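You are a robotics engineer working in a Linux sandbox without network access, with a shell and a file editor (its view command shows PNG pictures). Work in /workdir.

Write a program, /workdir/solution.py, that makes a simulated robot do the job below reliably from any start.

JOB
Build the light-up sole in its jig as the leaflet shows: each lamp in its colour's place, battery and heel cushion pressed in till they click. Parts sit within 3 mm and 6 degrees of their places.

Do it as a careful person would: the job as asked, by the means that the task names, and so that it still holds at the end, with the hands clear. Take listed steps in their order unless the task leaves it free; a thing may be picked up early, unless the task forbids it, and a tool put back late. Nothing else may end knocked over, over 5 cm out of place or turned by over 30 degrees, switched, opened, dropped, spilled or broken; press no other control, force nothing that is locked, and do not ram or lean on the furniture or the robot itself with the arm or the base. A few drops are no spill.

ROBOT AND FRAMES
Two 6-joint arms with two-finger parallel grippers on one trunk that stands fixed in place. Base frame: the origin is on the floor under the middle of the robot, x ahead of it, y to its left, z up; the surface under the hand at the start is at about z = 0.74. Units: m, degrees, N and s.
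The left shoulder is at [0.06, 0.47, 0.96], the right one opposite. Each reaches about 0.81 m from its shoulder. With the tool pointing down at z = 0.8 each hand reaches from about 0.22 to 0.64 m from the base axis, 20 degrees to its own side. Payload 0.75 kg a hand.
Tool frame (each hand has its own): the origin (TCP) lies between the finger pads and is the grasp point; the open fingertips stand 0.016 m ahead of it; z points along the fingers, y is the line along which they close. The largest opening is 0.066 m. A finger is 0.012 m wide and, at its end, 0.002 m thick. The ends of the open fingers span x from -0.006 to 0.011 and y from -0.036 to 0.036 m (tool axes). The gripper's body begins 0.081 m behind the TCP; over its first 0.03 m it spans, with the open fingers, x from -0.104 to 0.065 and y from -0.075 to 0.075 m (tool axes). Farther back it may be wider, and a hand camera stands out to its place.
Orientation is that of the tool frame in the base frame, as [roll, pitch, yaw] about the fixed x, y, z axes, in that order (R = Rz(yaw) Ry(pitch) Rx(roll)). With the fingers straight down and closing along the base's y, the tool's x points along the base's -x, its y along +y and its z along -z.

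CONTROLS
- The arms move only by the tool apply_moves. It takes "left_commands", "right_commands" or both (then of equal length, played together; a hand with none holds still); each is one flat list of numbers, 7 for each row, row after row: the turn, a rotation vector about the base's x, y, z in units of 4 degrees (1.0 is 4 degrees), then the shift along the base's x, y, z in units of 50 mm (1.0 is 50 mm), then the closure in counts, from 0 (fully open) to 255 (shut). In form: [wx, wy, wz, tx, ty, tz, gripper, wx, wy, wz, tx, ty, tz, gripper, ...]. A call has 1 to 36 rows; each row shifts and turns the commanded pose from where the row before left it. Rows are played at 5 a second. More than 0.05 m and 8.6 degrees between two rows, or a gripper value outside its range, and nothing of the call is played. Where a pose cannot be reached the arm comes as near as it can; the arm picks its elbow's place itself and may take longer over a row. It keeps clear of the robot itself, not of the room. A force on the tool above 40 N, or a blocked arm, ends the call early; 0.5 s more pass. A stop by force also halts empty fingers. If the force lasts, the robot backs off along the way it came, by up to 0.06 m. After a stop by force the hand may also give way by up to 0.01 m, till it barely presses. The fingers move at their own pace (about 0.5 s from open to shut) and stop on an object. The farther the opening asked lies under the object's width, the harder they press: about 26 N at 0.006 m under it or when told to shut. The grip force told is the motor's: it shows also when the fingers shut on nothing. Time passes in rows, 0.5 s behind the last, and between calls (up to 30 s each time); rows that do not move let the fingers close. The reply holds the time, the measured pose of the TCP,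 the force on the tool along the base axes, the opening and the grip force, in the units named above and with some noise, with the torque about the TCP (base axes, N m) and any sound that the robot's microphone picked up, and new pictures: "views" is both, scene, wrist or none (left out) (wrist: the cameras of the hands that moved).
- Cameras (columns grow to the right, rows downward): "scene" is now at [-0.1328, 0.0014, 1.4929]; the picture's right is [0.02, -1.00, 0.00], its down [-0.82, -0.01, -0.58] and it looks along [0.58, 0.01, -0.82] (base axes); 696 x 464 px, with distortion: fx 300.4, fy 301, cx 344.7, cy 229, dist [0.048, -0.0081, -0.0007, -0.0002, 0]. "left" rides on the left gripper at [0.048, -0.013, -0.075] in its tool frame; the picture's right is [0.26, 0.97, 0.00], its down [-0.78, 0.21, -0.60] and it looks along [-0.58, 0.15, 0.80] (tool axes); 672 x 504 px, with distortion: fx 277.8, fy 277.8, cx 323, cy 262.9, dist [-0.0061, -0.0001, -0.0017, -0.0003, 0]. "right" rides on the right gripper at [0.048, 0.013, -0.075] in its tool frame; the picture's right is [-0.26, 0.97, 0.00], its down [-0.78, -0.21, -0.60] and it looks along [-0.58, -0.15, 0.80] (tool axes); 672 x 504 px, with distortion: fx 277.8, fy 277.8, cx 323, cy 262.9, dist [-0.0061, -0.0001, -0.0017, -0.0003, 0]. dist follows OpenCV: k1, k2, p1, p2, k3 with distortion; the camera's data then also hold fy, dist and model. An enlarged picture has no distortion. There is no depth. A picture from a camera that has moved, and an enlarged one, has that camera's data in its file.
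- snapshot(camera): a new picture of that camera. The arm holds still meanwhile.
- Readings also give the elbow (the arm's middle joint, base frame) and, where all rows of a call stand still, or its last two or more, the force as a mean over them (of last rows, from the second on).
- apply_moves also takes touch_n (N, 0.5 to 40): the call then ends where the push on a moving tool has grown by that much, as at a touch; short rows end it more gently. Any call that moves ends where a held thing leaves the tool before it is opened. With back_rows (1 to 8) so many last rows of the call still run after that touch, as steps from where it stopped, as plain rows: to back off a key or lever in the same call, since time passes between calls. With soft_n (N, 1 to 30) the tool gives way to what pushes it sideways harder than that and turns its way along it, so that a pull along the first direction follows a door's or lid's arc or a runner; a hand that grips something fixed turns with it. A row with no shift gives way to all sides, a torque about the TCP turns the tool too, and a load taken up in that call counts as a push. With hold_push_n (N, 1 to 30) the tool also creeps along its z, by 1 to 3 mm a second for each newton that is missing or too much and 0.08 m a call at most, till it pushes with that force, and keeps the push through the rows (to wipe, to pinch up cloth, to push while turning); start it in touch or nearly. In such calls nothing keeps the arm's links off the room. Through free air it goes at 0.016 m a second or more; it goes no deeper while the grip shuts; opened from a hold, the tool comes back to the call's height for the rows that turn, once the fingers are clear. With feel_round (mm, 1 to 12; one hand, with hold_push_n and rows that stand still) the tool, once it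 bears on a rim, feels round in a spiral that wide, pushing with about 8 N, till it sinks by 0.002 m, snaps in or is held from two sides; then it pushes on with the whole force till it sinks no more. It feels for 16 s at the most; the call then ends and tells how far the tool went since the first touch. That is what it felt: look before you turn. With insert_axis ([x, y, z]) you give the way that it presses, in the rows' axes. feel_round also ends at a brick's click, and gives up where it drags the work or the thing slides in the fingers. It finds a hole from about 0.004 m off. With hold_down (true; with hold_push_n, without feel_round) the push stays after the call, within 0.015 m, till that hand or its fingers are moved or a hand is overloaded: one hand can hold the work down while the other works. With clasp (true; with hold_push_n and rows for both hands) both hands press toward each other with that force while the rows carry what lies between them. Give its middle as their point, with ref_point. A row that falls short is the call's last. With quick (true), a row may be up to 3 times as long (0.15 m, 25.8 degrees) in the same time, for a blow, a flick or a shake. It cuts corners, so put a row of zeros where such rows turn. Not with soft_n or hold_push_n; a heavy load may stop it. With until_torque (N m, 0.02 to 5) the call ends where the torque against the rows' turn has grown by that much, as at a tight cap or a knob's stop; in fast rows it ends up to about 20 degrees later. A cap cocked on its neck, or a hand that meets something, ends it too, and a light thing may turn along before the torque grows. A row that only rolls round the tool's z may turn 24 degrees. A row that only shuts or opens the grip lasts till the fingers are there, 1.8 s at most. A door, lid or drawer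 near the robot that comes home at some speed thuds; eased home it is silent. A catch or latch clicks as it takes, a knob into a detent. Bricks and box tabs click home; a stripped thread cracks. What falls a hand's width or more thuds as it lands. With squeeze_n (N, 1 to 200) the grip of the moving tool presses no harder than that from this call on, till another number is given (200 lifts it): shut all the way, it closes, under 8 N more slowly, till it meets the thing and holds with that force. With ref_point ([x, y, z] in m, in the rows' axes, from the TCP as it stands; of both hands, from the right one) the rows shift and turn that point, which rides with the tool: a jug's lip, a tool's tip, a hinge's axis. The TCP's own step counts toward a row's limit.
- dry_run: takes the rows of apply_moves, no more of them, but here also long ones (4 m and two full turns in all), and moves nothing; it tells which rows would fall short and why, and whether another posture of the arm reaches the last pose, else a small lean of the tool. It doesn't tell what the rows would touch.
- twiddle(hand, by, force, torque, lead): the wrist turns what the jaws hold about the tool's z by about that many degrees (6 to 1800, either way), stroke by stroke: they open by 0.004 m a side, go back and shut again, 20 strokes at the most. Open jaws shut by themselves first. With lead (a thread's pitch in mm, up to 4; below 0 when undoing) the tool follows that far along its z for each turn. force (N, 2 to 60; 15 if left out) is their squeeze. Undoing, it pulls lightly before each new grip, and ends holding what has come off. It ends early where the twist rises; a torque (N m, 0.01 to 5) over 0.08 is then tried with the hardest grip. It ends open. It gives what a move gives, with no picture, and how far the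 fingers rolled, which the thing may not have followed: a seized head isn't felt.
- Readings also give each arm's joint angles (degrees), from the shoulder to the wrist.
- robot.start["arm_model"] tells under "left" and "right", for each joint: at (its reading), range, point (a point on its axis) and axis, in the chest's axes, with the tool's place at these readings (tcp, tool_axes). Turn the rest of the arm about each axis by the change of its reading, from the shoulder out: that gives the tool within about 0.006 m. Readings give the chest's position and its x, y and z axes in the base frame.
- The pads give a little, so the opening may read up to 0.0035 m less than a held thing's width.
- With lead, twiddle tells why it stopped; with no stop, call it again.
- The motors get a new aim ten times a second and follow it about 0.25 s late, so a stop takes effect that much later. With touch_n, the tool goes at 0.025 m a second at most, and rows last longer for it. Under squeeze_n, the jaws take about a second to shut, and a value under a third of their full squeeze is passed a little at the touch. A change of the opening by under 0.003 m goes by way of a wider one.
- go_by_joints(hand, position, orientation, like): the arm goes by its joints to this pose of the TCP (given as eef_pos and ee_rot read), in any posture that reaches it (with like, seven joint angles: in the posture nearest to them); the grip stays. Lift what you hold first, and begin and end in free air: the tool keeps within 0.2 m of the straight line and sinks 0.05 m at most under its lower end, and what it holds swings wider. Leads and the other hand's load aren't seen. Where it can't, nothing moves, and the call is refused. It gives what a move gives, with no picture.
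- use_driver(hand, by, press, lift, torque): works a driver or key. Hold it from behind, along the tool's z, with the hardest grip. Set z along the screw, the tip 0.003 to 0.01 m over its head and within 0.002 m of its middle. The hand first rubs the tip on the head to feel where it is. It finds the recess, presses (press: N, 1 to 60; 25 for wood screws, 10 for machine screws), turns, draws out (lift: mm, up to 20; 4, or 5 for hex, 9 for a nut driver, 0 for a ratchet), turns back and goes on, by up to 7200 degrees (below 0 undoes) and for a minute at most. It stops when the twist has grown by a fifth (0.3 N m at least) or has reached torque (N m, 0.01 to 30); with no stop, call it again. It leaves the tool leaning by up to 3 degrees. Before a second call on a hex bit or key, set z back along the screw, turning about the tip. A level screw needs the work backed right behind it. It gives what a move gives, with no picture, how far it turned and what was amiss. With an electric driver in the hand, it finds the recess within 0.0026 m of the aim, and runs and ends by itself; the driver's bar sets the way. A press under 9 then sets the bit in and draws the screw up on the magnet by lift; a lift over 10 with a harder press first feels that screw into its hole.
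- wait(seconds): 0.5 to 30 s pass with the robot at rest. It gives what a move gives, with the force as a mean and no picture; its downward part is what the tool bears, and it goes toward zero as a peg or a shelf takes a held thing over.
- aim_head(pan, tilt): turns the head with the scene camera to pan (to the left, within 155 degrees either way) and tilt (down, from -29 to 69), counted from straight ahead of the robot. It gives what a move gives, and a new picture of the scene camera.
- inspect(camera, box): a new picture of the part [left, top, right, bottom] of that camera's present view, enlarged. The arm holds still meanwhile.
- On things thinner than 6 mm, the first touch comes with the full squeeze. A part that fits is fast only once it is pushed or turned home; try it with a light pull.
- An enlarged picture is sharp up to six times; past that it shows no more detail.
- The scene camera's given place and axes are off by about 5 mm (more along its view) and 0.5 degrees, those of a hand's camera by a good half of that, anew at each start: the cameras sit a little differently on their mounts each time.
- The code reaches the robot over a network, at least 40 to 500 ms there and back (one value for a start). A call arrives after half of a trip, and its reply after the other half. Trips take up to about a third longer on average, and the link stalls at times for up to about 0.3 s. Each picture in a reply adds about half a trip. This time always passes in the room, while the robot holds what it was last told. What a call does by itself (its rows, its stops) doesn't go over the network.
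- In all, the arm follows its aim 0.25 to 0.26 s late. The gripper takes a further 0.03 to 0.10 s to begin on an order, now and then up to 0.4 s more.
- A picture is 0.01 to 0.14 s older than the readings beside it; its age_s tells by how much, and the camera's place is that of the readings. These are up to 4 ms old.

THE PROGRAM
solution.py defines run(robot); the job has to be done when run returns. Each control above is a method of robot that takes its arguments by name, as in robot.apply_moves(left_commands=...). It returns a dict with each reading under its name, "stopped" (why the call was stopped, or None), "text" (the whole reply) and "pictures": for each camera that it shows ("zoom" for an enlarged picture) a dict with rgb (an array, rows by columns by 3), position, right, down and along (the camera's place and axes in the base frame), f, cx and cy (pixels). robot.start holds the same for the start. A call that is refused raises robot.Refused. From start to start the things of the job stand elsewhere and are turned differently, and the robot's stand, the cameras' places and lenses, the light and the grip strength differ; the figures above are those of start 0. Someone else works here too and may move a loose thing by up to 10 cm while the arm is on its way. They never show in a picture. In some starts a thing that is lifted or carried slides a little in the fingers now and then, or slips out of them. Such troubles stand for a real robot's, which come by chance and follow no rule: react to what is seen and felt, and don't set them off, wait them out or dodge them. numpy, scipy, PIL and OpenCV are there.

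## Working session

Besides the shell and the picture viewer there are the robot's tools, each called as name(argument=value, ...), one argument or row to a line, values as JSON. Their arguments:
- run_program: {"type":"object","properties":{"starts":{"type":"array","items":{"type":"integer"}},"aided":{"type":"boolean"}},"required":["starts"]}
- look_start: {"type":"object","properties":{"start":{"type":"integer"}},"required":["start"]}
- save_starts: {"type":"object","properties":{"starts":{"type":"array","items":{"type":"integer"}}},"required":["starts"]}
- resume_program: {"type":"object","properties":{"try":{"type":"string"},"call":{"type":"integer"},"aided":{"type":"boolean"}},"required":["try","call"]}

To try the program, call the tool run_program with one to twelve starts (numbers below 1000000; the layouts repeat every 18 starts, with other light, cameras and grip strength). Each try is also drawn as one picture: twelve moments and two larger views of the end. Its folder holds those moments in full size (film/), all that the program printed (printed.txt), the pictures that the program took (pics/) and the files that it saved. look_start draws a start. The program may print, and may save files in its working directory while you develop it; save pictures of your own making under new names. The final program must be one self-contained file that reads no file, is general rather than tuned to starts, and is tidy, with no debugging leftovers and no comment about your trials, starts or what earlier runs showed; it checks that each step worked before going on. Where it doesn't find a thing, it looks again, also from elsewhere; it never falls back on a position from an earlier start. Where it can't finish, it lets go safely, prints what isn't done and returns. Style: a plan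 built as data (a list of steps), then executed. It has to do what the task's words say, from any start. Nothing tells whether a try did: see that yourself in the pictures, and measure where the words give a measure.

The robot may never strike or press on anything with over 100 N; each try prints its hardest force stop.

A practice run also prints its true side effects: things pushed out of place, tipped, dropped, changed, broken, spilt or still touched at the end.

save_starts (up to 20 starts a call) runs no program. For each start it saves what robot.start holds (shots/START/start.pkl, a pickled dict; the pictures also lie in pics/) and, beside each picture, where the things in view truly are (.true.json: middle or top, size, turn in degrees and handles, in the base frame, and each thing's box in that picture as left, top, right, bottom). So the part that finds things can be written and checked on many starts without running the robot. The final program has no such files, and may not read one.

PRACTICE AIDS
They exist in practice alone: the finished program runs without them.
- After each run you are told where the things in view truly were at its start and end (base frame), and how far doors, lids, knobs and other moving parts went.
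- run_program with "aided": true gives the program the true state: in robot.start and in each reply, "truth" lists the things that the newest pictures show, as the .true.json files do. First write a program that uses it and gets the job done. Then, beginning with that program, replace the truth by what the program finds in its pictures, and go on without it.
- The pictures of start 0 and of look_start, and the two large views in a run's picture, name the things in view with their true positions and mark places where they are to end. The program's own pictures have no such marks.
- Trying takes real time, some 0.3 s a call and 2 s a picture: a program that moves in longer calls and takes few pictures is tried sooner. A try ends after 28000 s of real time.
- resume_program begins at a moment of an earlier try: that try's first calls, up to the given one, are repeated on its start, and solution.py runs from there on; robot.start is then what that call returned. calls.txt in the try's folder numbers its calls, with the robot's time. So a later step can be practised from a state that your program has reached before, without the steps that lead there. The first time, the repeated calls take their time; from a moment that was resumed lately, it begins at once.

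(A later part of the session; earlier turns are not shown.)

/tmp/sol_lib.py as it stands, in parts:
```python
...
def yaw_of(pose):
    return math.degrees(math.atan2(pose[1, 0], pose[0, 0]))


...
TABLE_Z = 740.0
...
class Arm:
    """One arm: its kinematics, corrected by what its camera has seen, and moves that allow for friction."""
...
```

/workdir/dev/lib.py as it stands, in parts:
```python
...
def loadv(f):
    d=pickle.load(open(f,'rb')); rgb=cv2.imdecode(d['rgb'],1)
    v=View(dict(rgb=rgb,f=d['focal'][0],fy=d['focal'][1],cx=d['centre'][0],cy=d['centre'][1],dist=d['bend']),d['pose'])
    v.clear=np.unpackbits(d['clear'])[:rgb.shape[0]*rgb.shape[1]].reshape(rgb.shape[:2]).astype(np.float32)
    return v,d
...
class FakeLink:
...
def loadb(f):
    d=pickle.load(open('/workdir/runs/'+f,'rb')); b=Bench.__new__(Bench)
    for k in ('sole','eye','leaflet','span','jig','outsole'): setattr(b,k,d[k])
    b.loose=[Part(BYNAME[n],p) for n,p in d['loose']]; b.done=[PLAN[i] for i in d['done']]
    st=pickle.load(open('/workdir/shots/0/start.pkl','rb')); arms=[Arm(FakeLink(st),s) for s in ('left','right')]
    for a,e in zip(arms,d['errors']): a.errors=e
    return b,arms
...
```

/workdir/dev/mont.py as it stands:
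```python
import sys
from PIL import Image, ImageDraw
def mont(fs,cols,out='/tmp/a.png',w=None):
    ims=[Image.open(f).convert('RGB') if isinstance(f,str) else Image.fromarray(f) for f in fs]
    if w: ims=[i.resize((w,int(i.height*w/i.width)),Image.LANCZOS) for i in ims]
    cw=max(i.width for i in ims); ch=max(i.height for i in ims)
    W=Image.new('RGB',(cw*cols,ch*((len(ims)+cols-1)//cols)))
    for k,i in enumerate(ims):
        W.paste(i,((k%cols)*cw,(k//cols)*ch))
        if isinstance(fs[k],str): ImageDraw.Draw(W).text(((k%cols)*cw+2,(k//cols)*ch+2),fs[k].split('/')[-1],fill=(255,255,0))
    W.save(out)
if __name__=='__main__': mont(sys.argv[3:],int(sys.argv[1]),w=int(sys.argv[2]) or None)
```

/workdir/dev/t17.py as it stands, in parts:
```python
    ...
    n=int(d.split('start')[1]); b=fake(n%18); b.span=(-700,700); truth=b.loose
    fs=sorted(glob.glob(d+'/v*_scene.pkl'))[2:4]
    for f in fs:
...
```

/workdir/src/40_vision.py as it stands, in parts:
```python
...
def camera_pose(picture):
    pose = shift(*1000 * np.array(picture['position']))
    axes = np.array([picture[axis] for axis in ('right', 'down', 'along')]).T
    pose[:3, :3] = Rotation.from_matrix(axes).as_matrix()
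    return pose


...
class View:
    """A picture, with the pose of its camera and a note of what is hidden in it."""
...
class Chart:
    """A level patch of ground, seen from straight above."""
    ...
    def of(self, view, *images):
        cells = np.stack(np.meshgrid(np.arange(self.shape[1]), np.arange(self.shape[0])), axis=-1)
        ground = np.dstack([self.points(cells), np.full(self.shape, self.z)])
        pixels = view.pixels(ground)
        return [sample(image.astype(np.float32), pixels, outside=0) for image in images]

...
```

```bash
cd /workdir && cat dev/hook.py dev/x7.py dev/ed.py dev/lib.py dev/summ.py dev/build.py; ls runs; ls runs/022* | head -50
```

```text
import pickle as _pickle, time as _time, traceback as _tb
np.set_printoptions(precision=2, suppress=True, linewidth=220)
_LOG = []
_STATE = {'calls': 0}
_NOTES = open('notes.txt', 'w')
def note(*a):
    print(f"[{_STATE['calls']}]", *[round(float(x), 2) if isinstance(x, (float, np.floating)) else x for x in a], flush=True, file=_NOTES)
    if a[0] in ('SETBACK', 'STOP'): print(f"[{_STATE['calls']}]", *a)
class _Rec:
    def __init__(s, robot): s.r = robot; s.start = robot.start; s.Refused = robot.Refused
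    def __getattr__(s, name):
        def f(**k):
            r = getattr(s.r, name)(**k); _STATE['calls'] += 1
            _LOG.append((_STATE['calls'], name, k, {a: b for a, b in r.items() if a != 'pictures'}))
            if r.get('stopped') or 'out of reach' in r['text']: note('STOP', r.get('stopped'), [l for l in r['text'].split('\n') if 'reach' in l])
            if r.get('heard'): note('HEARD', r['heard'])
            return r
        return f
_VIEWS = []
_old_view = View.__init__
def _keep(view, tag, **extra):
    _pickle.dump(dict(rgb=cv2.imencode('.png', view.rgb.astype(np.uint8))[1], clear=np.packbits(view.clear > 0.5), pose=view.pose, focal=view.focal, centre=view.centre, bend=view.bend, **extra),
                 open(f"v{_STATE['calls']:04d}_{tag}.pkl", 'wb'))
_old_look = Arm.look
def _look(self, *a, **k):
    v = _old_look(self, *a, **k); _keep(v, self.side, tool=self.tool(), joints=self.joints, opening=self.opening); return v
Arm.look = _look
_old_blook = Bench.look
def _blook(self, *a, **k):
    v = _old_blook(self, *a, **k); _keep(v, 'scene'); return v
Bench.look = _blook
def _finish():
    _pickle.dump(_LOG, open('log.pkl', 'wb'))
_plain_run = run
_old_survey = Bench.survey
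_old_init = Job.__init__
def _init(self, robot):
    _old_init(self, robot); _STATE['job'] = self
Job.__init__ = _init
def _survey(self):
    if not _STATE.get('leaflet') and self.leaflet:
        _STATE['leaflet'] = 1
        self.look(self.leaflet[0][[0, 1, 2, 3]] * (1, 1, 0.0) + np.array([[0, 0, 740]] * 2 + [[60, 0, 960]] * 2))
    _old_survey(self)
    _pickle.dump(dict(sole=self.sole, eye=self.eye, leaflet=self.leaflet, span=self.span, jig=self.jig, outsole=self.outsole,
                      loose=[(p.kind.name, p.pose) for p in self.loose], done=[PLAN.index(s) for s in self.done],
                      errors=[a.errors for a in _STATE['job'].arms]), open(f"b{_STATE['calls']:04d}.pkl", 'wb'))
Bench.survey = _survey
def run(robot):
    try: _plain_run(_Rec(robot))
    except Exception: _tb.print_exc()
    _finish()
def sub(f,a,b):
    f='/workdir/'+f; s=open(f).read(); assert s.count(a)==1,(f,a,s.count(a)); open(f,'w').write(s.replace(a,b))
def cut(f,a,b,new):
    f='/workdir/'+f; s=open(f).read(); i=s.index(a); j=s.index(b,i) if b else len(s); open(f,'w').write(s[:i]+new+s[j:])
G,T,A,V,B,P,J=['src/'+n+'.py' for n in('10_geometry','20_things','30_arm','40_vision','50_bench','60_planner','70_job')]
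import sys; sys.path.insert(0,'/workdir/dev')
import build, pickle, json, glob, time
from mont import mont
open('/tmp/sol_lib.py','w').write(build.text())
exec(compile(build.text(),'/tmp/sol_lib.py','exec'))
np.set_printoptions(precision=2,suppress=True,linewidth=200)
def draw(view,items,gamma=1):
    im=np.ascontiguousarray((255*(view.rgb/255)**gamma).astype(np.uint8))
    im[view.clear<0.5]=(im[view.clear<0.5]*0.8+np.array([30,0,30])).astype(np.uint8)
    for pts,col in items:
        for u,v in view.pixels(pts): cv2.circle(im,(int(u*16),int(v*16)),14,col,-1,cv2.LINE_AA,4)
    return im
def loadv(f):
    d=pickle.load(open(f,'rb')); rgb=cv2.imdecode(d['rgb'],1)
    v=View(dict(rgb=rgb,f=d['focal'][0],fy=d['focal'][1],cx=d['centre'][0],cy=d['centre'][1],dist=d['bend']),d['pose'])
    v.clear=np.unpackbits(d['clear'])[:rgb.shape[0]*rgb.shape[1]].reshape(rgb.shape[:2]).astype(np.float32)
    return v,d
BYNAME={s.kind.name:s.kind for s in PLAN}
def note(*a): pass
class FakeLink:
    def __init__(s,start): s.readings=start
def joint_log(run,side,lo=0,hi=9999):
    """(call, aims before each row, measured joints)"""
    L=pickle.load(open(f'/workdir/runs/{run}/log.pkl','rb')); st=pickle.load(open('/workdir/shots/0/start.pkl','rb'))
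    arm=Arm(FakeLink(st),side); pose=None; out=[]
    for n,name,k,r in L:
        if 'left_eef_pos' in r: arm.link.readings=r
        if name=='go_by_joints' and k['hand']==side:
            pose=shift(*np.array(k['position'])*1e3); pose[:3,:3]=Rotation.from_euler('xyz',k['orientation'],degrees=True).as_matrix()
        if name=='apply_moves' and side+'_commands' in k and pose is not None:
            aims=[]
            for row in np.reshape(k[side+'_commands'],(-1,7)):
                p=pose[:3,3]+row[3:6]*50; pose=nudge(np.r_[0,0,0,row[:3]*4])@pose; pose[:3,3]=p
                if lo<=n<=hi: aims.append(arm.solve(pose,slack=100))
            if r['stopped']: pose=arm.read_pose()
            if lo<=n<=hi: out.append((n,np.array(aims),arm.joints,r))
    return out
def loadb(f):
    d=pickle.load(open('/workdir/runs/'+f,'rb')); b=Bench.__new__(Bench)
    for k in ('sole','eye','leaflet','span','jig','outsole'): setattr(b,k,d[k])
    b.loose=[Part(BYNAME[n],p) for n,p in d['loose']]; b.done=[PLAN[i] for i in d['done']]
    st=pickle.load(open('/workdir/shots/0/start.pkl','rb')); arms=[Arm(FakeLink(st),s) for s in ('left','right')]
    for a,e in zip(arms,d['errors']): a.errors=e
    return b,arms
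def options(b,arms,kind,poses,terrain,top=8,opening=None):
    out=[]
    for g in grasps_of(kind,kind.grips,arms):
        for p in poses:
            tool=p@g.hold; j=g.arm.solve(tool); over=np.maximum(j-JOINT_HIGH,JOINT_LOW-j); placed=put(tool,gripper_points(opening or g.opening))
            c=terrain.clearance(placed); t=placed[:,2].min()-TABLE_Z
            out.append((max(over.max(),0)+max(.5-c,0)+max(1-t,0),g.arm.side,round(180-lean_of(g.hold)),g.risk,g.grip,round(yaw_of(p)),j,round(c,1),round(t,1)))
    for o in sorted(out,key=lambda o:o[0])[:top]: print(round(o[0],2),*o[1:4],tuple(o[4])[2:5],*o[5:])
"""One line for each carry that was not plain; -a for all."""
import sys,re,glob
import numpy as np
def arr(l): return np.array(re.findall(r'\[([^\[\]]*)\]',l)[1].split(),float)
ALL='-a' in sys.argv
for d in sorted(sum((glob.glob(f'/workdir/runs/{a}*') for a in sys.argv[1:] if a!='-a'),[])):
    print(d.split('/')[-1]); row=''; odd=False; sinks=bears=helds=0
    for l in open(d+'/notes.txt'):
        w=l.split(); t=w[1] if len(w)>1 else ''
        if t=='PLAN':
            if row and (odd or ALL): print(row)
            m=re.search(r'PLAN (.*) (left|right) (\w+) (\S+) (\S+) tilt (\S+) (\S+)',l); row=f' {w[0]:6}{m[1][:12]:12} {m[2][0]}{"" if m[3]=="True" else " relay"} c{float(m[4]):.0f} t{float(m[6]):.0f} d{m[7]}'; sinks=bears=helds=0; odd=float(m[4])>7
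        elif t=='sink': sinks+=1
        elif t=='bear': bears+=1
        elif t=='grip': row+=f' s{sinks}'; odd|=sinks>9
        elif t in('held','inhand'):
            a=arr(l); row+=f' h({float(w[2]):.1f} {a[0]:.1f},{a[1]:.1f})'; odd|=bool(helds and np.hypot(*a[:2])>0.7) or float(w[2])<0.45; helds+=1
        elif t=='base': a=arr(l); row+=f' b({float(w[2]):.1f} {a[0]:.1f},{a[1]:.1f})'; odd|=float(w[2])<0.7
        elif t=='SET': a=arr(l); row+=f' SET n{bears} z{a[2]:.1f}'; odd|=bears>5; bears=0
        elif t=='PRESS': row+=' PRESS'; odd|=w[2] not in('battery','heel')
        elif t=='HEARD': row+=' '+w[2]; odd|=w[2]!='snap'
        elif t in('SETBACK','newcomer','stray'): row+=' '+' '.join(w[1:])[:70]; odd=True
    if odd or ALL: print(row[:400])
"""Concatenate src into solution.py; with arguments, append dev files."""
import sys, glob
def text(extra=()):
    return ''.join(open(f).read() for f in sorted(glob.glob('/workdir/src/*.py')))+''.join('\n\n'+open(f).read() for f in extra)
if __name__=='__main__':
    t=text(sys.argv[1:]); open('/workdir/solution.py','w').write(t); compile(t,'solution.py','exec'); print(t.count('\n'),'lines')
002_start1
003_start0
004_start1
004_start2
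004_start3
004_start4
004_start5
004_start6
005_start0
006_start4
007_start15
008_start1
008_start21
009_start0
010_start0
011_start3
012_start3
013_start3
014_start3
015_start3
016_start3
017_start3
018_start3
019_start3
020_start10
020_start11
020_start12
020_start7
020_start8
020_start9
021_start13
021_start18
021_start19
021_start22
021_start24
021_start26
021_start27
021_start29
022_start18
022_start20
022_start22
022_start23
022_start24
022_start26
022_start32
022_start33
022_start34
022_start35
runs/022_start18:
b0011.pkl
b0044.pkl
b0047.pkl
b0074.pkl
b0077.pkl
b0108.pkl
b0111.pkl
b0130.pkl
b0156.pkl
b0159.pkl
b0185.pkl
b0200.pkl
b0203.pkl
b0227.pkl
b0230.pkl
b0255.pkl
b0272.pkl
b0289.pkl
b0306.pkl
b0323.pkl
b0340.pkl
b0357.pkl
b0374.pkl
calls.txt
film
film.png
log.pkl
notes.txt
pics
printed.txt
solution.py
v0006_scene.pkl
v0007_scene.pkl
v0008_scene.pkl
v0009_scene.pkl
v0010_scene.pkl
v0011_scene.pkl
v0014_left.pkl
v0016_left.pkl
v0018_left.pkl
v0021_left.pkl
v0023_left.pkl
v0025_left.pkl
v0029_right.pkl
v0031_right.pkl
v0033_right.pkl
v0036_right.pkl
v0038_right.pkl
v0040_right.pkl
```

```bash
cd /workdir/dev && ls ../shots && python3 - <<'E'
from lib import *
ims=[]
for d in sorted(glob.glob('/workdir/runs/022*')):
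    fs=sorted(glob.glob(d+'/v*_scene.pkl'))
    b=sorted(glob.glob(d+'/b*.pkl'))[0]
    n=int(b[-8:-4])
    f=[f for f in fs if int(f[-14:-10])==n-3][0]
    v,_=loadv(f); im=v.rgb.astype(np.uint8).copy(); cv2.putText(im,d[-2:],(10,40),0,1.2,(255,0,0),3); ims.append(im)
mont(ims,4,w=480)
E
```

```text
0
1
10
11
12
13
14
15
16
17
2
3
4
5
6
7
8
9
```

View /tmp/a.png

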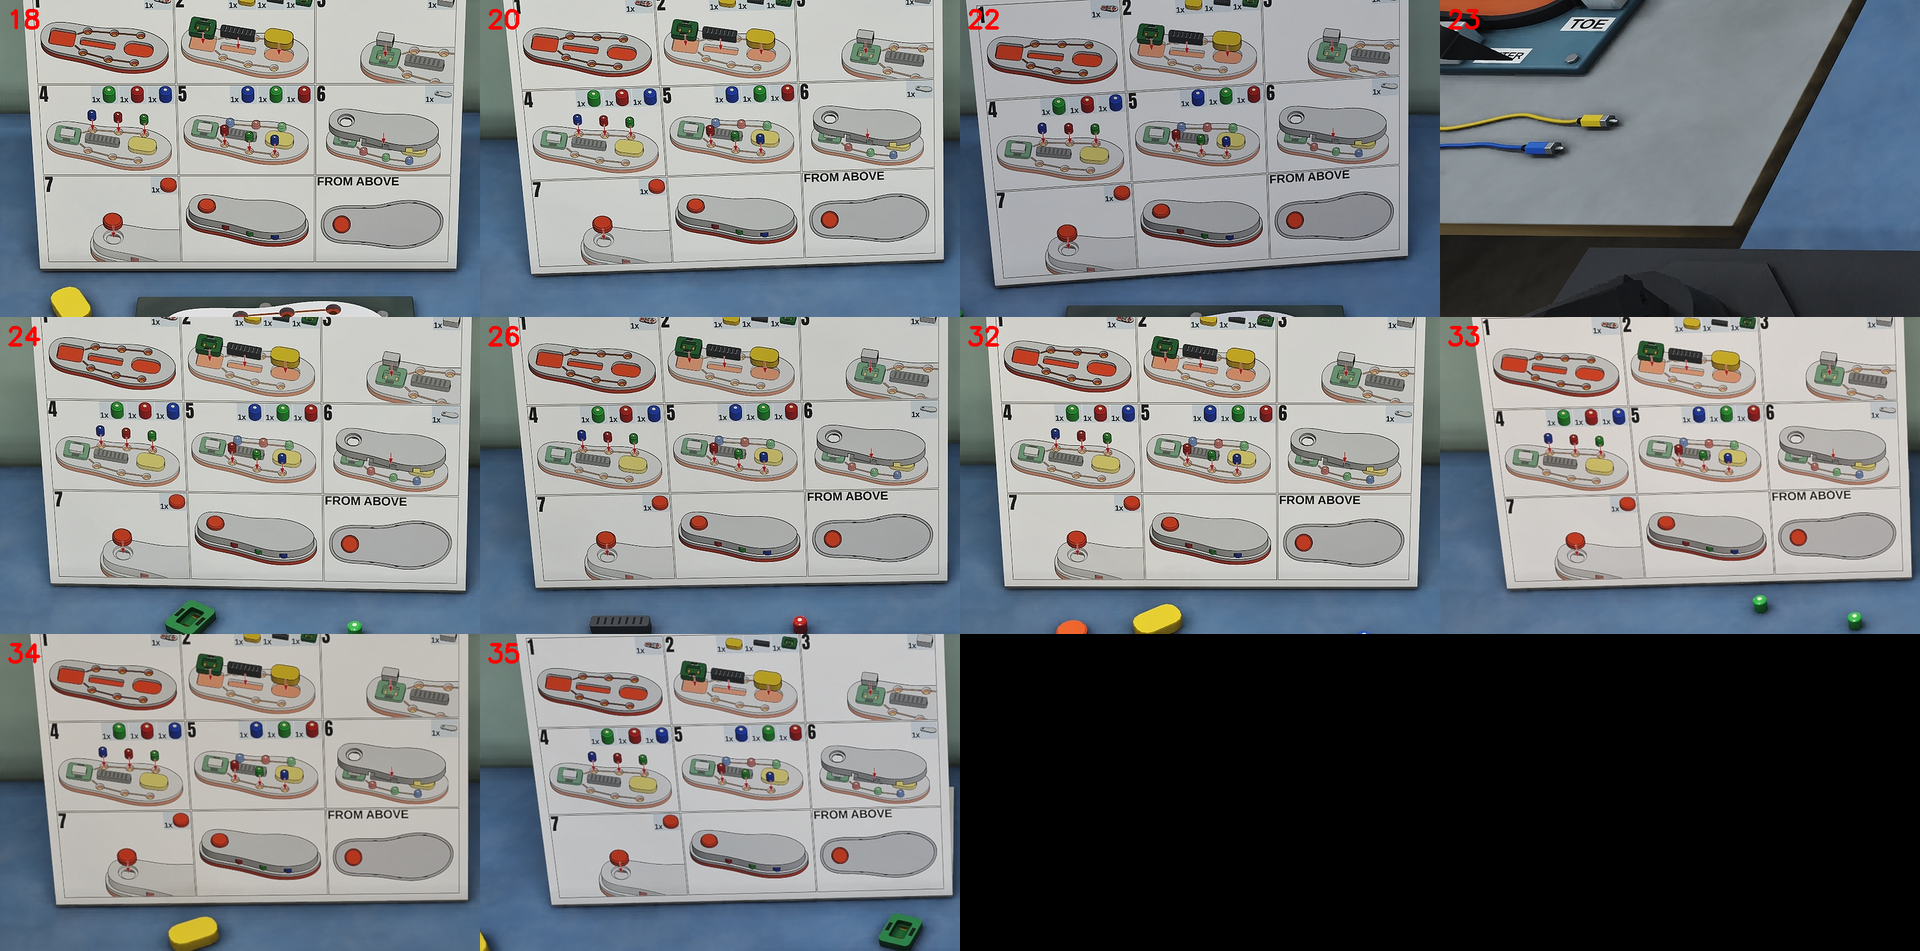

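```bash
cd /workdir/dev && python3 - <<'E'
from lib import *
from PIL import Image
ims=[]
for n in (5,7,10,11,12,13):
    f=glob.glob(f'/workdir/shots/{n}/pics/*scene.png')[0]
    im=np.array(Image.open(f).convert('RGB')); cv2.putText(im,str(n),(10,40),0,1.2,(255,0,0),3); ims.append(im)
mont(ims,3,w=640)
b,arms=loadb('022_start23/'+sorted(glob.glob('/workdir/runs/022_start23/b*.pkl'))[0].split('/')[-1])
print(b.span,[l[[0,1]] for l in b.leaflet])
E
```

```text
(np.float64(-649.0), np.float64(854.0)) [array([[224., 531., 740.],
       [224., 862., 740.]]), array([[ 716., -222.,  740.],
       [ 722.,  214.,  740.]])]
```

View /tmp/a.png

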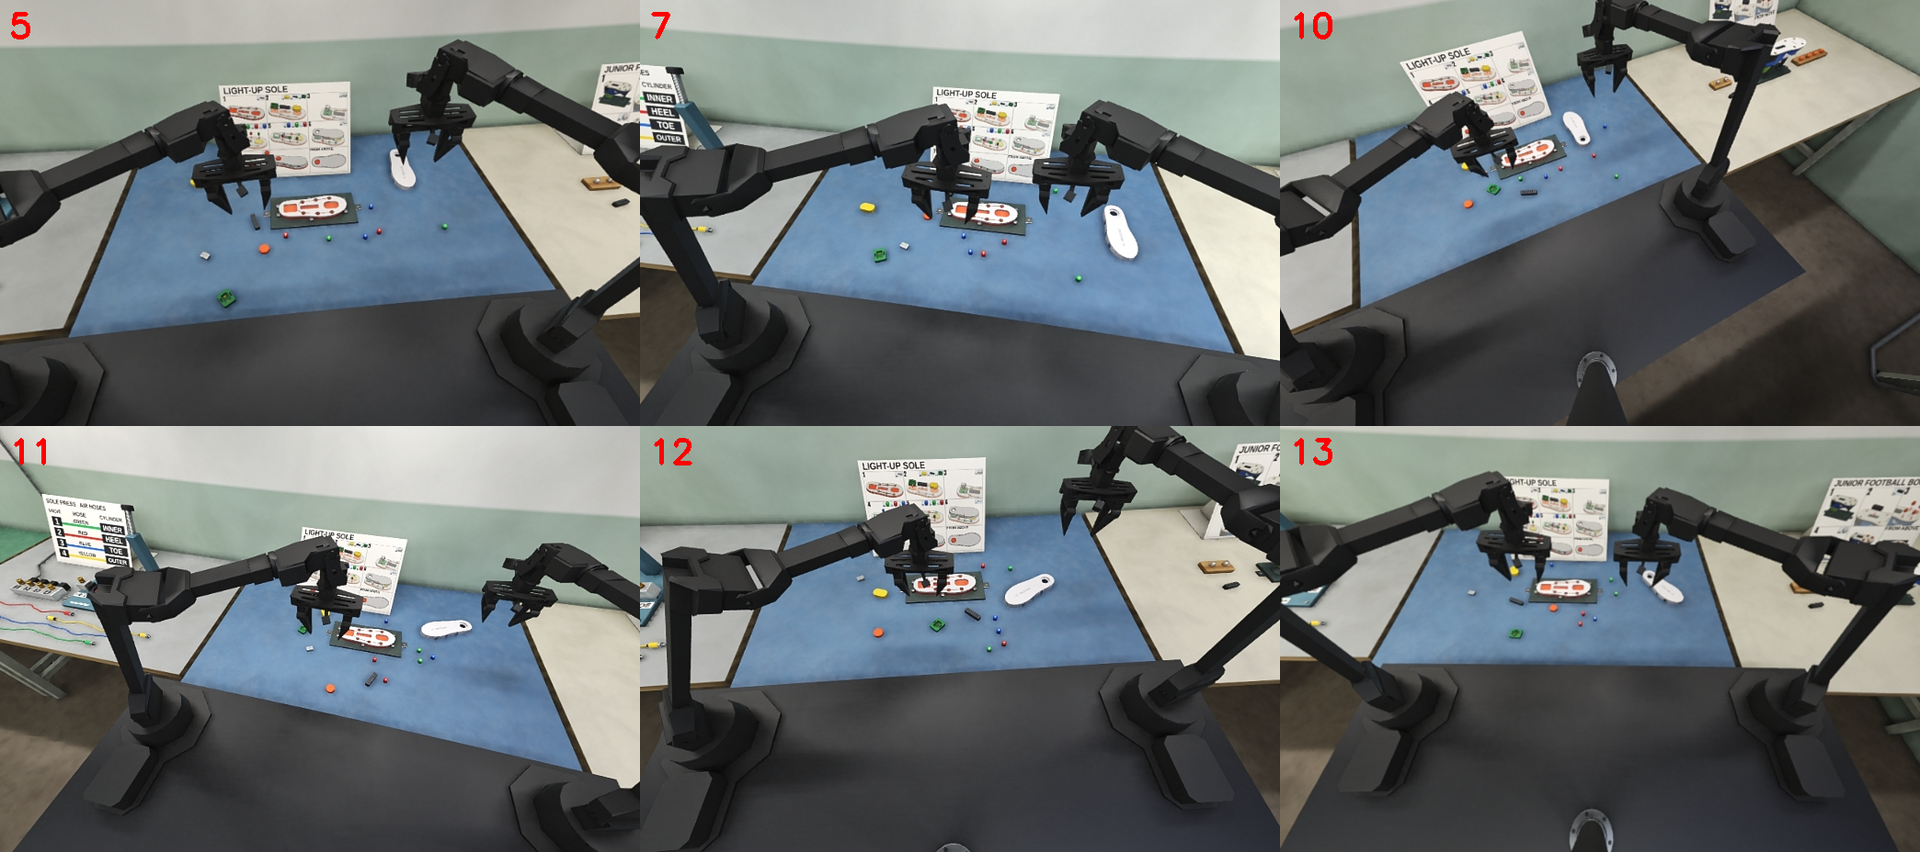

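```bash
cd /workdir/dev && ls ../runs/022_start23/pics | head -8; cat ../runs/022_start23/pics/$(ls ../runs/022_start23/pics | grep scene.json | sed -n 2p) | head -c 900; python3 - <<'E'
from lib import *
for d in sorted(glob.glob('/workdir/runs/02[12]*')):
    bs=sorted(glob.glob(d+'/b*.pkl'))
    if not bs: continue
    b=pickle.load(open(bs[0],'rb')); print(d[-12:],np.array(b['span']),[l[[0,1],:2].ravel() for l in b['leaflet']], b['sole'][:2,3], round(yaw_of(b['sole']),1))
E
```

```text
000_left.json
000_left.png
000_right.json
000_right.png
000_scene.json
000_scene.png
007_scene.json
007_scene.png
{"position": [-0.1232, 0.0002, 1.5064], "right": [0.0015, -1.0, 0.0], "down": [-0.7078, -0.0011, -0.7064], "along": [0.7064, 0.0011, -0.7078], "f": 304.8, "cx": 344.7, "cy": 229.0, "fy": 305.4, "dist": [0.048, -0.0081, -0.0007, -0.0002, 0], "model": "radial", "age_s": 0.033}/022_start18 [-556.  611.] [array([ 713., -162.,  710.,  271.])] [602.64  26.33] -89.9
/022_start20 [-451.  719.] [array([725., -96., 704., 340.])] [549.9  133.57] -90.0
/022_start22 [-604.  563.] [array([ 698., -237.,  659.,  199.])] [553.76 -20.45] -89.7
/022_start23 [-649.  854.] [array([224., 531., 224., 862.]), array([ 716., -222.,  722.,  214.])] [547.74 -64.14] -90.2
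/022_start24 [-460.  707.] [array([731., -54., 734., 382.])] [553.25 122.1 ] -90.3
/022_start26 [-553.  614.] [array([701., -75., 695., 358.])] [555.2  32.4] -89.2
/022_start32 [-544.  623.] [array([ 740., -126.,  737.,  310.])] [563.3   40.41] -89.7
/022_start33 [-358.  812.] [array([731.,  36., 710., 472.])] [565.32 225.45] -90.1
/022_start34 [-457.  713.] [array([737., -51., 728., 385.])] [557.6  127.47] -90.2
/022_start35 [-454.  716.] [array([710.,  63., 698., 502.])] [553.95 130.41] -89.7
```

```bash
cd /workdir/dev && python3 - <<'E'
from lib import *
from PIL import Image
ims=[]
for d in sorted(glob.glob('/workdir/runs/02[012]*')):
    f=sorted(glob.glob(d+'/pics/*_scene.png'))[1]
    pic=json.load(open(f[:-3]+'json')); pic['rgb']=np.array(Image.open(f).convert('RGB'))
    v=View(pic,camera_pose(pic))
    chart=Chart((230,-1000),(900,1000),TABLE_Z,step=3.0)
    rgb=np.dstack(chart.of(v,*cv2.split(v.rgb)))
    r,g,b=np.moveaxis(np.median(rgb[:,20:120],axis=1),-1,0)
    bl=(b-np.maximum(r,g))/(np.maximum(b,np.maximum(r,g))+8)
    print(d[-12:],np.round(bl[::30],2))
    if d.endswith('023') or d.endswith('t23'): ims=[pic['rgb']]
mont(ims,1,w=900)
E
```

```text
/020_start10 [-0.11 -0.1  -0.11 -0.1   0.2   0.19  0.19  0.18  0.17  0.17  0.16  0.15  0.17  0.17  0.17  0.17  0.17  0.14 -0.02 -0.02 -0.03 -0.01 -0.16]
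/020_start11 [-0.09 -0.09 -0.09 -0.09 -0.1   0.21  0.19  0.19  0.19  0.19  0.18  0.17  0.18  0.18  0.18  0.18  0.18  0.18 -0.01 -0.02 -0.02 -0.01  0.06]
/020_start12 [-0.38 -0.1  -0.09 -0.09 -0.12  0.2   0.2   0.19  0.18  0.19  0.18  0.18  0.18  0.18  0.18  0.17  0.18  0.18 -0.18 -0.02 -0.02 -0.03  0.02]
s/020_start7 [ 0.   -0.12 -0.08 -0.08 -0.08  0.21  0.21  0.2   0.2   0.2   0.19  0.18  0.2   0.19  0.18  0.18  0.19  0.19  0.16 -0.02 -0.01 -0.02  0.  ]
s/020_start8 [ 0.   -0.14 -0.09 -0.09 -0.09  0.22  0.21  0.2   0.21  0.2   0.2   0.19  0.2   0.09  0.19  0.2   0.2   0.19  0.19 -0.01 -0.01 -0.01  0.  ]
s/020_start9 [ 0.   -0.1  -0.09 -0.09 -0.1  -0.09  0.2   0.19  0.19  0.19  0.18  0.17  0.17  0.17  0.17  0.17  0.16  0.16  0.16  0.16 -0.03 -0.04  0.  ]
/021_start13 [-0.12 -0.12 -0.11 -0.12 -0.12 -0.12  0.12  0.2   0.19  0.19  0.18  0.17  0.17  0.17  0.17  0.16  0.17  0.16  0.17  0.16 -0.04 -0.04 -0.04]
/021_start18 [-0.08 -0.08 -0.07 -0.07 -0.07  0.2   0.19  0.18  0.18  0.18  0.17  0.17  0.16  0.17  0.16  0.17  0.17  0.17  0.17 -0.01 -0.02 -0.02 -0.04]
/021_start19 [-0.1  -0.1  -0.09 -0.1  -0.09  0.23  0.22  0.22  0.22  0.21  0.21  0.19  0.2   0.2   0.2   0.2   0.2   0.2  -0.03 -0.01 -0.01 -0.02  0.04]
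/021_start22 [ 0.   -0.06 -0.04 -0.04 -0.32  0.26  0.25  0.23  0.23  0.23  0.23  0.24  0.23  0.23  0.23  0.22  0.23  0.23  0.03  0.03  0.02  0.02  0.  ]
/021_start24 [ 0.   -0.1  -0.07 -0.08 -0.08 -0.07  0.2   0.2   0.19  0.19  0.18  0.18  0.18  0.18  0.19  0.17  0.17  0.18  0.18  0.18 -0.02 -0.03  0.  ]
/021_start26 [ 0.   -0.08 -0.07 -0.07 -0.07  0.22  0.21  0.21  0.21  0.2   0.2   0.19  0.19 -0.05  0.19  0.19  0.19  0.19  0.19 -0.01 -0.01 -0.01  0.  ]
/021_start27 [ 0.    0.   -0.11 -0.08 -0.08 -0.08  0.22  0.22  0.22  0.22  0.21  0.21  0.2   0.2   0.21  0.21  0.2   0.21  0.2   0.21 -0.    0.    0.  ]
/021_start29 [-0.15 -0.15 -0.15 -0.15 -0.43  0.15  0.15  0.14  0.14  0.14  0.13  0.13  0.13  0.13  0.14  0.13  0.15  0.14 -0.08 -0.08 -0.09 -0.01  0.01]
/022_start18 [-0.08 -0.08 -0.07 -0.07 -0.07  0.2   0.19  0.18  0.18  0.18  0.17  0.17  0.16  0.17  0.17  0.17  0.17  0.17  0.17 -0.02 -0.02 -0.02 -0.03]
/022_start20 [ 0.    0.   -0.09 -0.08 -0.07 -0.07  0.2   0.21  0.2   0.2   0.2   0.19  0.11  0.2   0.19  0.18  0.18  0.19  0.19  0.19 -0.01  0.    0.  ]
/022_start22 [ 0.   -0.06 -0.04 -0.04 -0.33  0.26  0.25  0.23  0.24  0.23  0.23  0.24  0.23  0.23  0.23  0.22  0.23  0.23  0.03  0.03  0.03  0.02  0.  ]
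/022_start23 [-0.46 -0.04 -0.04 -0.04  0.23  0.23  0.21  0.21  0.2   0.21  0.18  0.19  0.2   0.2   0.2   0.2   0.2   0.21  0.03  0.02  0.02  0.03  0.02]
/022_start24 [ 0.   -0.12 -0.08 -0.08 -0.08 -0.07  0.2   0.2   0.19  0.19  0.18  0.18  0.18  0.18  0.16  0.17  0.18  0.18  0.18  0.18 -0.02 -0.03  0.  ]
/022_start26 [ 0.   -0.07 -0.07 -0.07 -0.07  0.22  0.21  0.21  0.21  0.2   0.2   0.19  0.19 -0.04  0.19  0.19  0.19  0.19  0.19 -0.01 -0.01 -0.01  0.  ]
/022_start32 [-0.08 -0.08 -0.08 -0.09 -0.08  0.18  0.2   0.19  0.19  0.19  0.18  0.18  0.18  0.18  0.18  0.17  0.18  0.18  0.17 -0.02 -0.02 -0.02 -0.05]
/022_start33 [-0.1  -0.09 -0.1  -0.1  -0.1  -0.09 -0.09  0.16  0.2   0.19  0.19  0.19  0.18  0.18  0.1   0.17  0.17  0.17  0.18  0.18  0.17 -0.01 -0.02]
/022_start34 [-0.11 -0.11 -0.1  -0.1  -0.11 -0.11  0.2   0.19  0.19  0.2   0.19  0.19  0.15  0.17  0.19  0.19  0.19  0.19  0.18  0.18 -0.03 -0.03 -0.04]
/022_start35 [ 0.04 -0.05 -0.05 -0.05 -0.05 -0.05  0.2   0.23  0.22  0.23  0.22  0.2   0.21  0.21  0.21  0.21  0.21  0.21  0.21  0.21  0.02  0.02  0.03]
```

View /tmp/a.png

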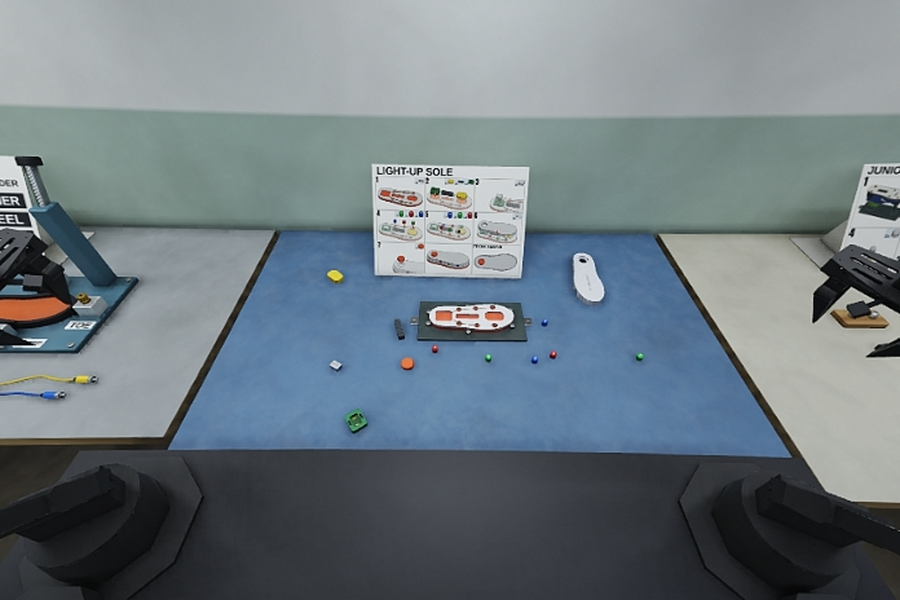

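save_starts(
  starts=[900000,900001,900002,900003,900004,900005,900006,900007,900008,900009,900010,900011,900012,900013,900014,900015,900016,900017,900018,900019],
)

```text
shots/900000: start.pkl, pics/000_scene.true.json, pics/000_right.true.json, pics/000_left.true.json
shots/900001: start.pkl, pics/000_scene.true.json, pics/000_right.true.json, pics/000_left.true.json
shots/900002: start.pkl, pics/000_scene.true.json, pics/000_right.true.json, pics/000_left.true.json
shots/900003: start.pkl, pics/000_scene.true.json, pics/000_right.true.json, pics/000_left.true.json
shots/900004: start.pkl, pics/000_scene.true.json, pics/000_right.true.json, pics/000_left.true.json
shots/900005: start.pkl, pics/000_scene.true.json, pics/000_right.true.json, pics/000_left.true.json
shots/900006: start.pkl, pics/000_scene.true.json, pics/000_right.true.json, pics/000_left.true.json
shots/900007: start.pkl, pics/000_scene.true.json, pics/000_right.true.json, pics/000_left.true.json
shots/900008: start.pkl, pics/000_scene.true.json, pics/000_right.true.json, pics/000_left.true.json
shots/900009: start.pkl, pics/000_scene.true.json, pics/000_right.true.json, pics/000_left.true.json
shots/900010: start.pkl, pics/000_scene.true.json, pics/000_right.true.json, pics/000_left.true.json
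shots/900011: start.pkl, pics/000_scene.true.json, pics/000_right.true.json, pics/000_left.true.json
shots/900012: start.pkl, pics/000_scene.true.json, pics/000_right.true.json, pics/000_left.true.json
shots/900013: start.pkl, pics/000_scene.true.json, pics/000_right.true.json, pics/000_left.true.json
shots/900014: start.pkl, pics/000_scene.true.json, pics/000_right.true.json, pics/000_left.true.json
shots/900015: start.pkl, pics/000_scene.true.json, pics/000_right.true.json, pics/000_left.true.json
shots/900016: start.pkl, pics/000_scene.true.json, pics/000_right.true.json, pics/000_left.true.json
shots/900017: start.pkl, pics/000_scene.true.json, pics/000_right.true.json, pics/000_left.true.json
shots/900018: start.pkl, pics/000_scene.true.json, pics/000_right.true.json, pics/000_left.true.json
shots/900019: start.pkl, pics/000_scene.true.json, pics/000_right.true.json, pics/000_left.true.json
```

save_starts(
  starts=[900020,900021,900022,900023,900024,900025,900026,900027,900028,900029,900030,900031,900032,900033,900034,900035,900036,900037,900038,900039],
)

```text
shots/900020: start.pkl, pics/000_scene.true.json, pics/000_right.true.json, pics/000_left.true.json
shots/900021: start.pkl, pics/000_scene.true.json, pics/000_right.true.json, pics/000_left.true.json
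shots/900022: start.pkl, pics/000_scene.true.json, pics/000_right.true.json, pics/000_left.true.json
shots/900023: start.pkl, pics/000_scene.true.json, pics/000_right.true.json, pics/000_left.true.json
shots/900024: start.pkl, pics/000_scene.true.json, pics/000_right.true.json, pics/000_left.true.json
shots/900025: start.pkl, pics/000_scene.true.json, pics/000_right.true.json, pics/000_left.true.json
shots/900026: start.pkl, pics/000_scene.true.json, pics/000_right.true.json, pics/000_left.true.json
shots/900027: start.pkl, pics/000_scene.true.json, pics/000_right.true.json, pics/000_left.true.json
shots/900028: start.pkl, pics/000_scene.true.json, pics/000_right.true.json, pics/000_left.true.json
shots/900029: start.pkl, pics/000_scene.true.json, pics/000_right.true.json, pics/000_left.true.json
shots/900030: start.pkl, pics/000_scene.true.json, pics/000_right.true.json, pics/000_left.true.json
shots/900031: start.pkl, pics/000_scene.true.json, pics/000_right.true.json, pics/000_left.true.json
shots/900032: start.pkl, pics/000_scene.true.json, pics/000_right.true.json, pics/000_left.true.json
shots/900033: start.pkl, pics/000_scene.true.json, pics/000_right.true.json, pics/000_left.true.json
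shots/900034: start.pkl, pics/000_scene.true.json, pics/000_right.true.json, pics/000_left.true.json
shots/900035: start.pkl, pics/000_scene.true.json, pics/000_right.true.json, pics/000_left.true.json
shots/900036: start.pkl, pics/000_scene.true.json, pics/000_right.true.json, pics/000_left.true.json
shots/900037: start.pkl, pics/000_scene.true.json, pics/000_right.true.json, pics/000_left.true.json
shots/900038: start.pkl, pics/000_scene.true.json, pics/000_right.true.json, pics/000_left.true.json
shots/900039: start.pkl, pics/000_scene.true.json, pics/000_right.true.json, pics/000_left.true.json
```

```bash
cd /workdir/dev && python3 - <<'E'
from lib import *
import os
rows={c:[] for c in('scene','left','right')}; tips=[]
for d in sorted(os.listdir('../shots'),key=int):
    st=pickle.load(open(f'../shots/{d}/start.pkl','rb'))
    for c in rows:
        pic=st['pictures'][c]; v=View(pic,camera_pose(pic))
        chart=Chart((260,-350),(650,500),TABLE_Z,step=4.0)
        rgb=np.dstack(chart.of(v,*cv2.split(cv2.GaussianBlur(v.rgb,(0,0),0.7)))).reshape(-1,3)
        hi=rgb.max(axis=1); bl=(rgb[:,2]-rgb[:,:2].max(axis=1))/(hi+8)
        m=(hi>60)&(bl>0.06)
        rows[c].append((np.median(bl[m]),np.percentile(bl[m],5),np.percentile(bl[m],95),np.median(hi[m]),np.median((hi-rgb.min(axis=1))[m]/(hi[m]+8))))
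    tips.append([Arm(FakeLink(st),s).tip_seen is not None for s in('left','right')])
for c in rows:
    a=np.array(rows[c]); print(c,'min',a.min(axis=0),'med',np.median(a,axis=0),'max',a.max(axis=0))
print(np.sum(tips,axis=0),len(tips))
E
ls ../shots/900000/pics; python3 -c "
import json
for t in json.load(open('/workdir/shots/900000/pics/000_scene.true.json')): print(t)" | cut -c1-260 | head -24
```

```text
scene min [  0.12   0.1    0.14 137.61   0.28] med [  0.18   0.16   0.2  167.87   0.36] max [  0.25   0.2    0.26 213.21   0.46]
left min [  0.13   0.1    0.15 142.65   0.29] med [  0.17   0.15   0.19 176.33   0.35] max [  0.22   0.2    0.24 247.81   0.43]
right min [  0.12   0.1    0.15 124.58   0.28] med [  0.18   0.16   0.2  173.03   0.35] max [  0.23   0.2    0.26 212.73   0.44]
[58 58] 58
000_left.json
000_left.png
000_left.true.json
000_right.json
000_right.png
000_right.true.json
000_scene.json
000_scene.png
000_scene.true.json
time_s
things
```

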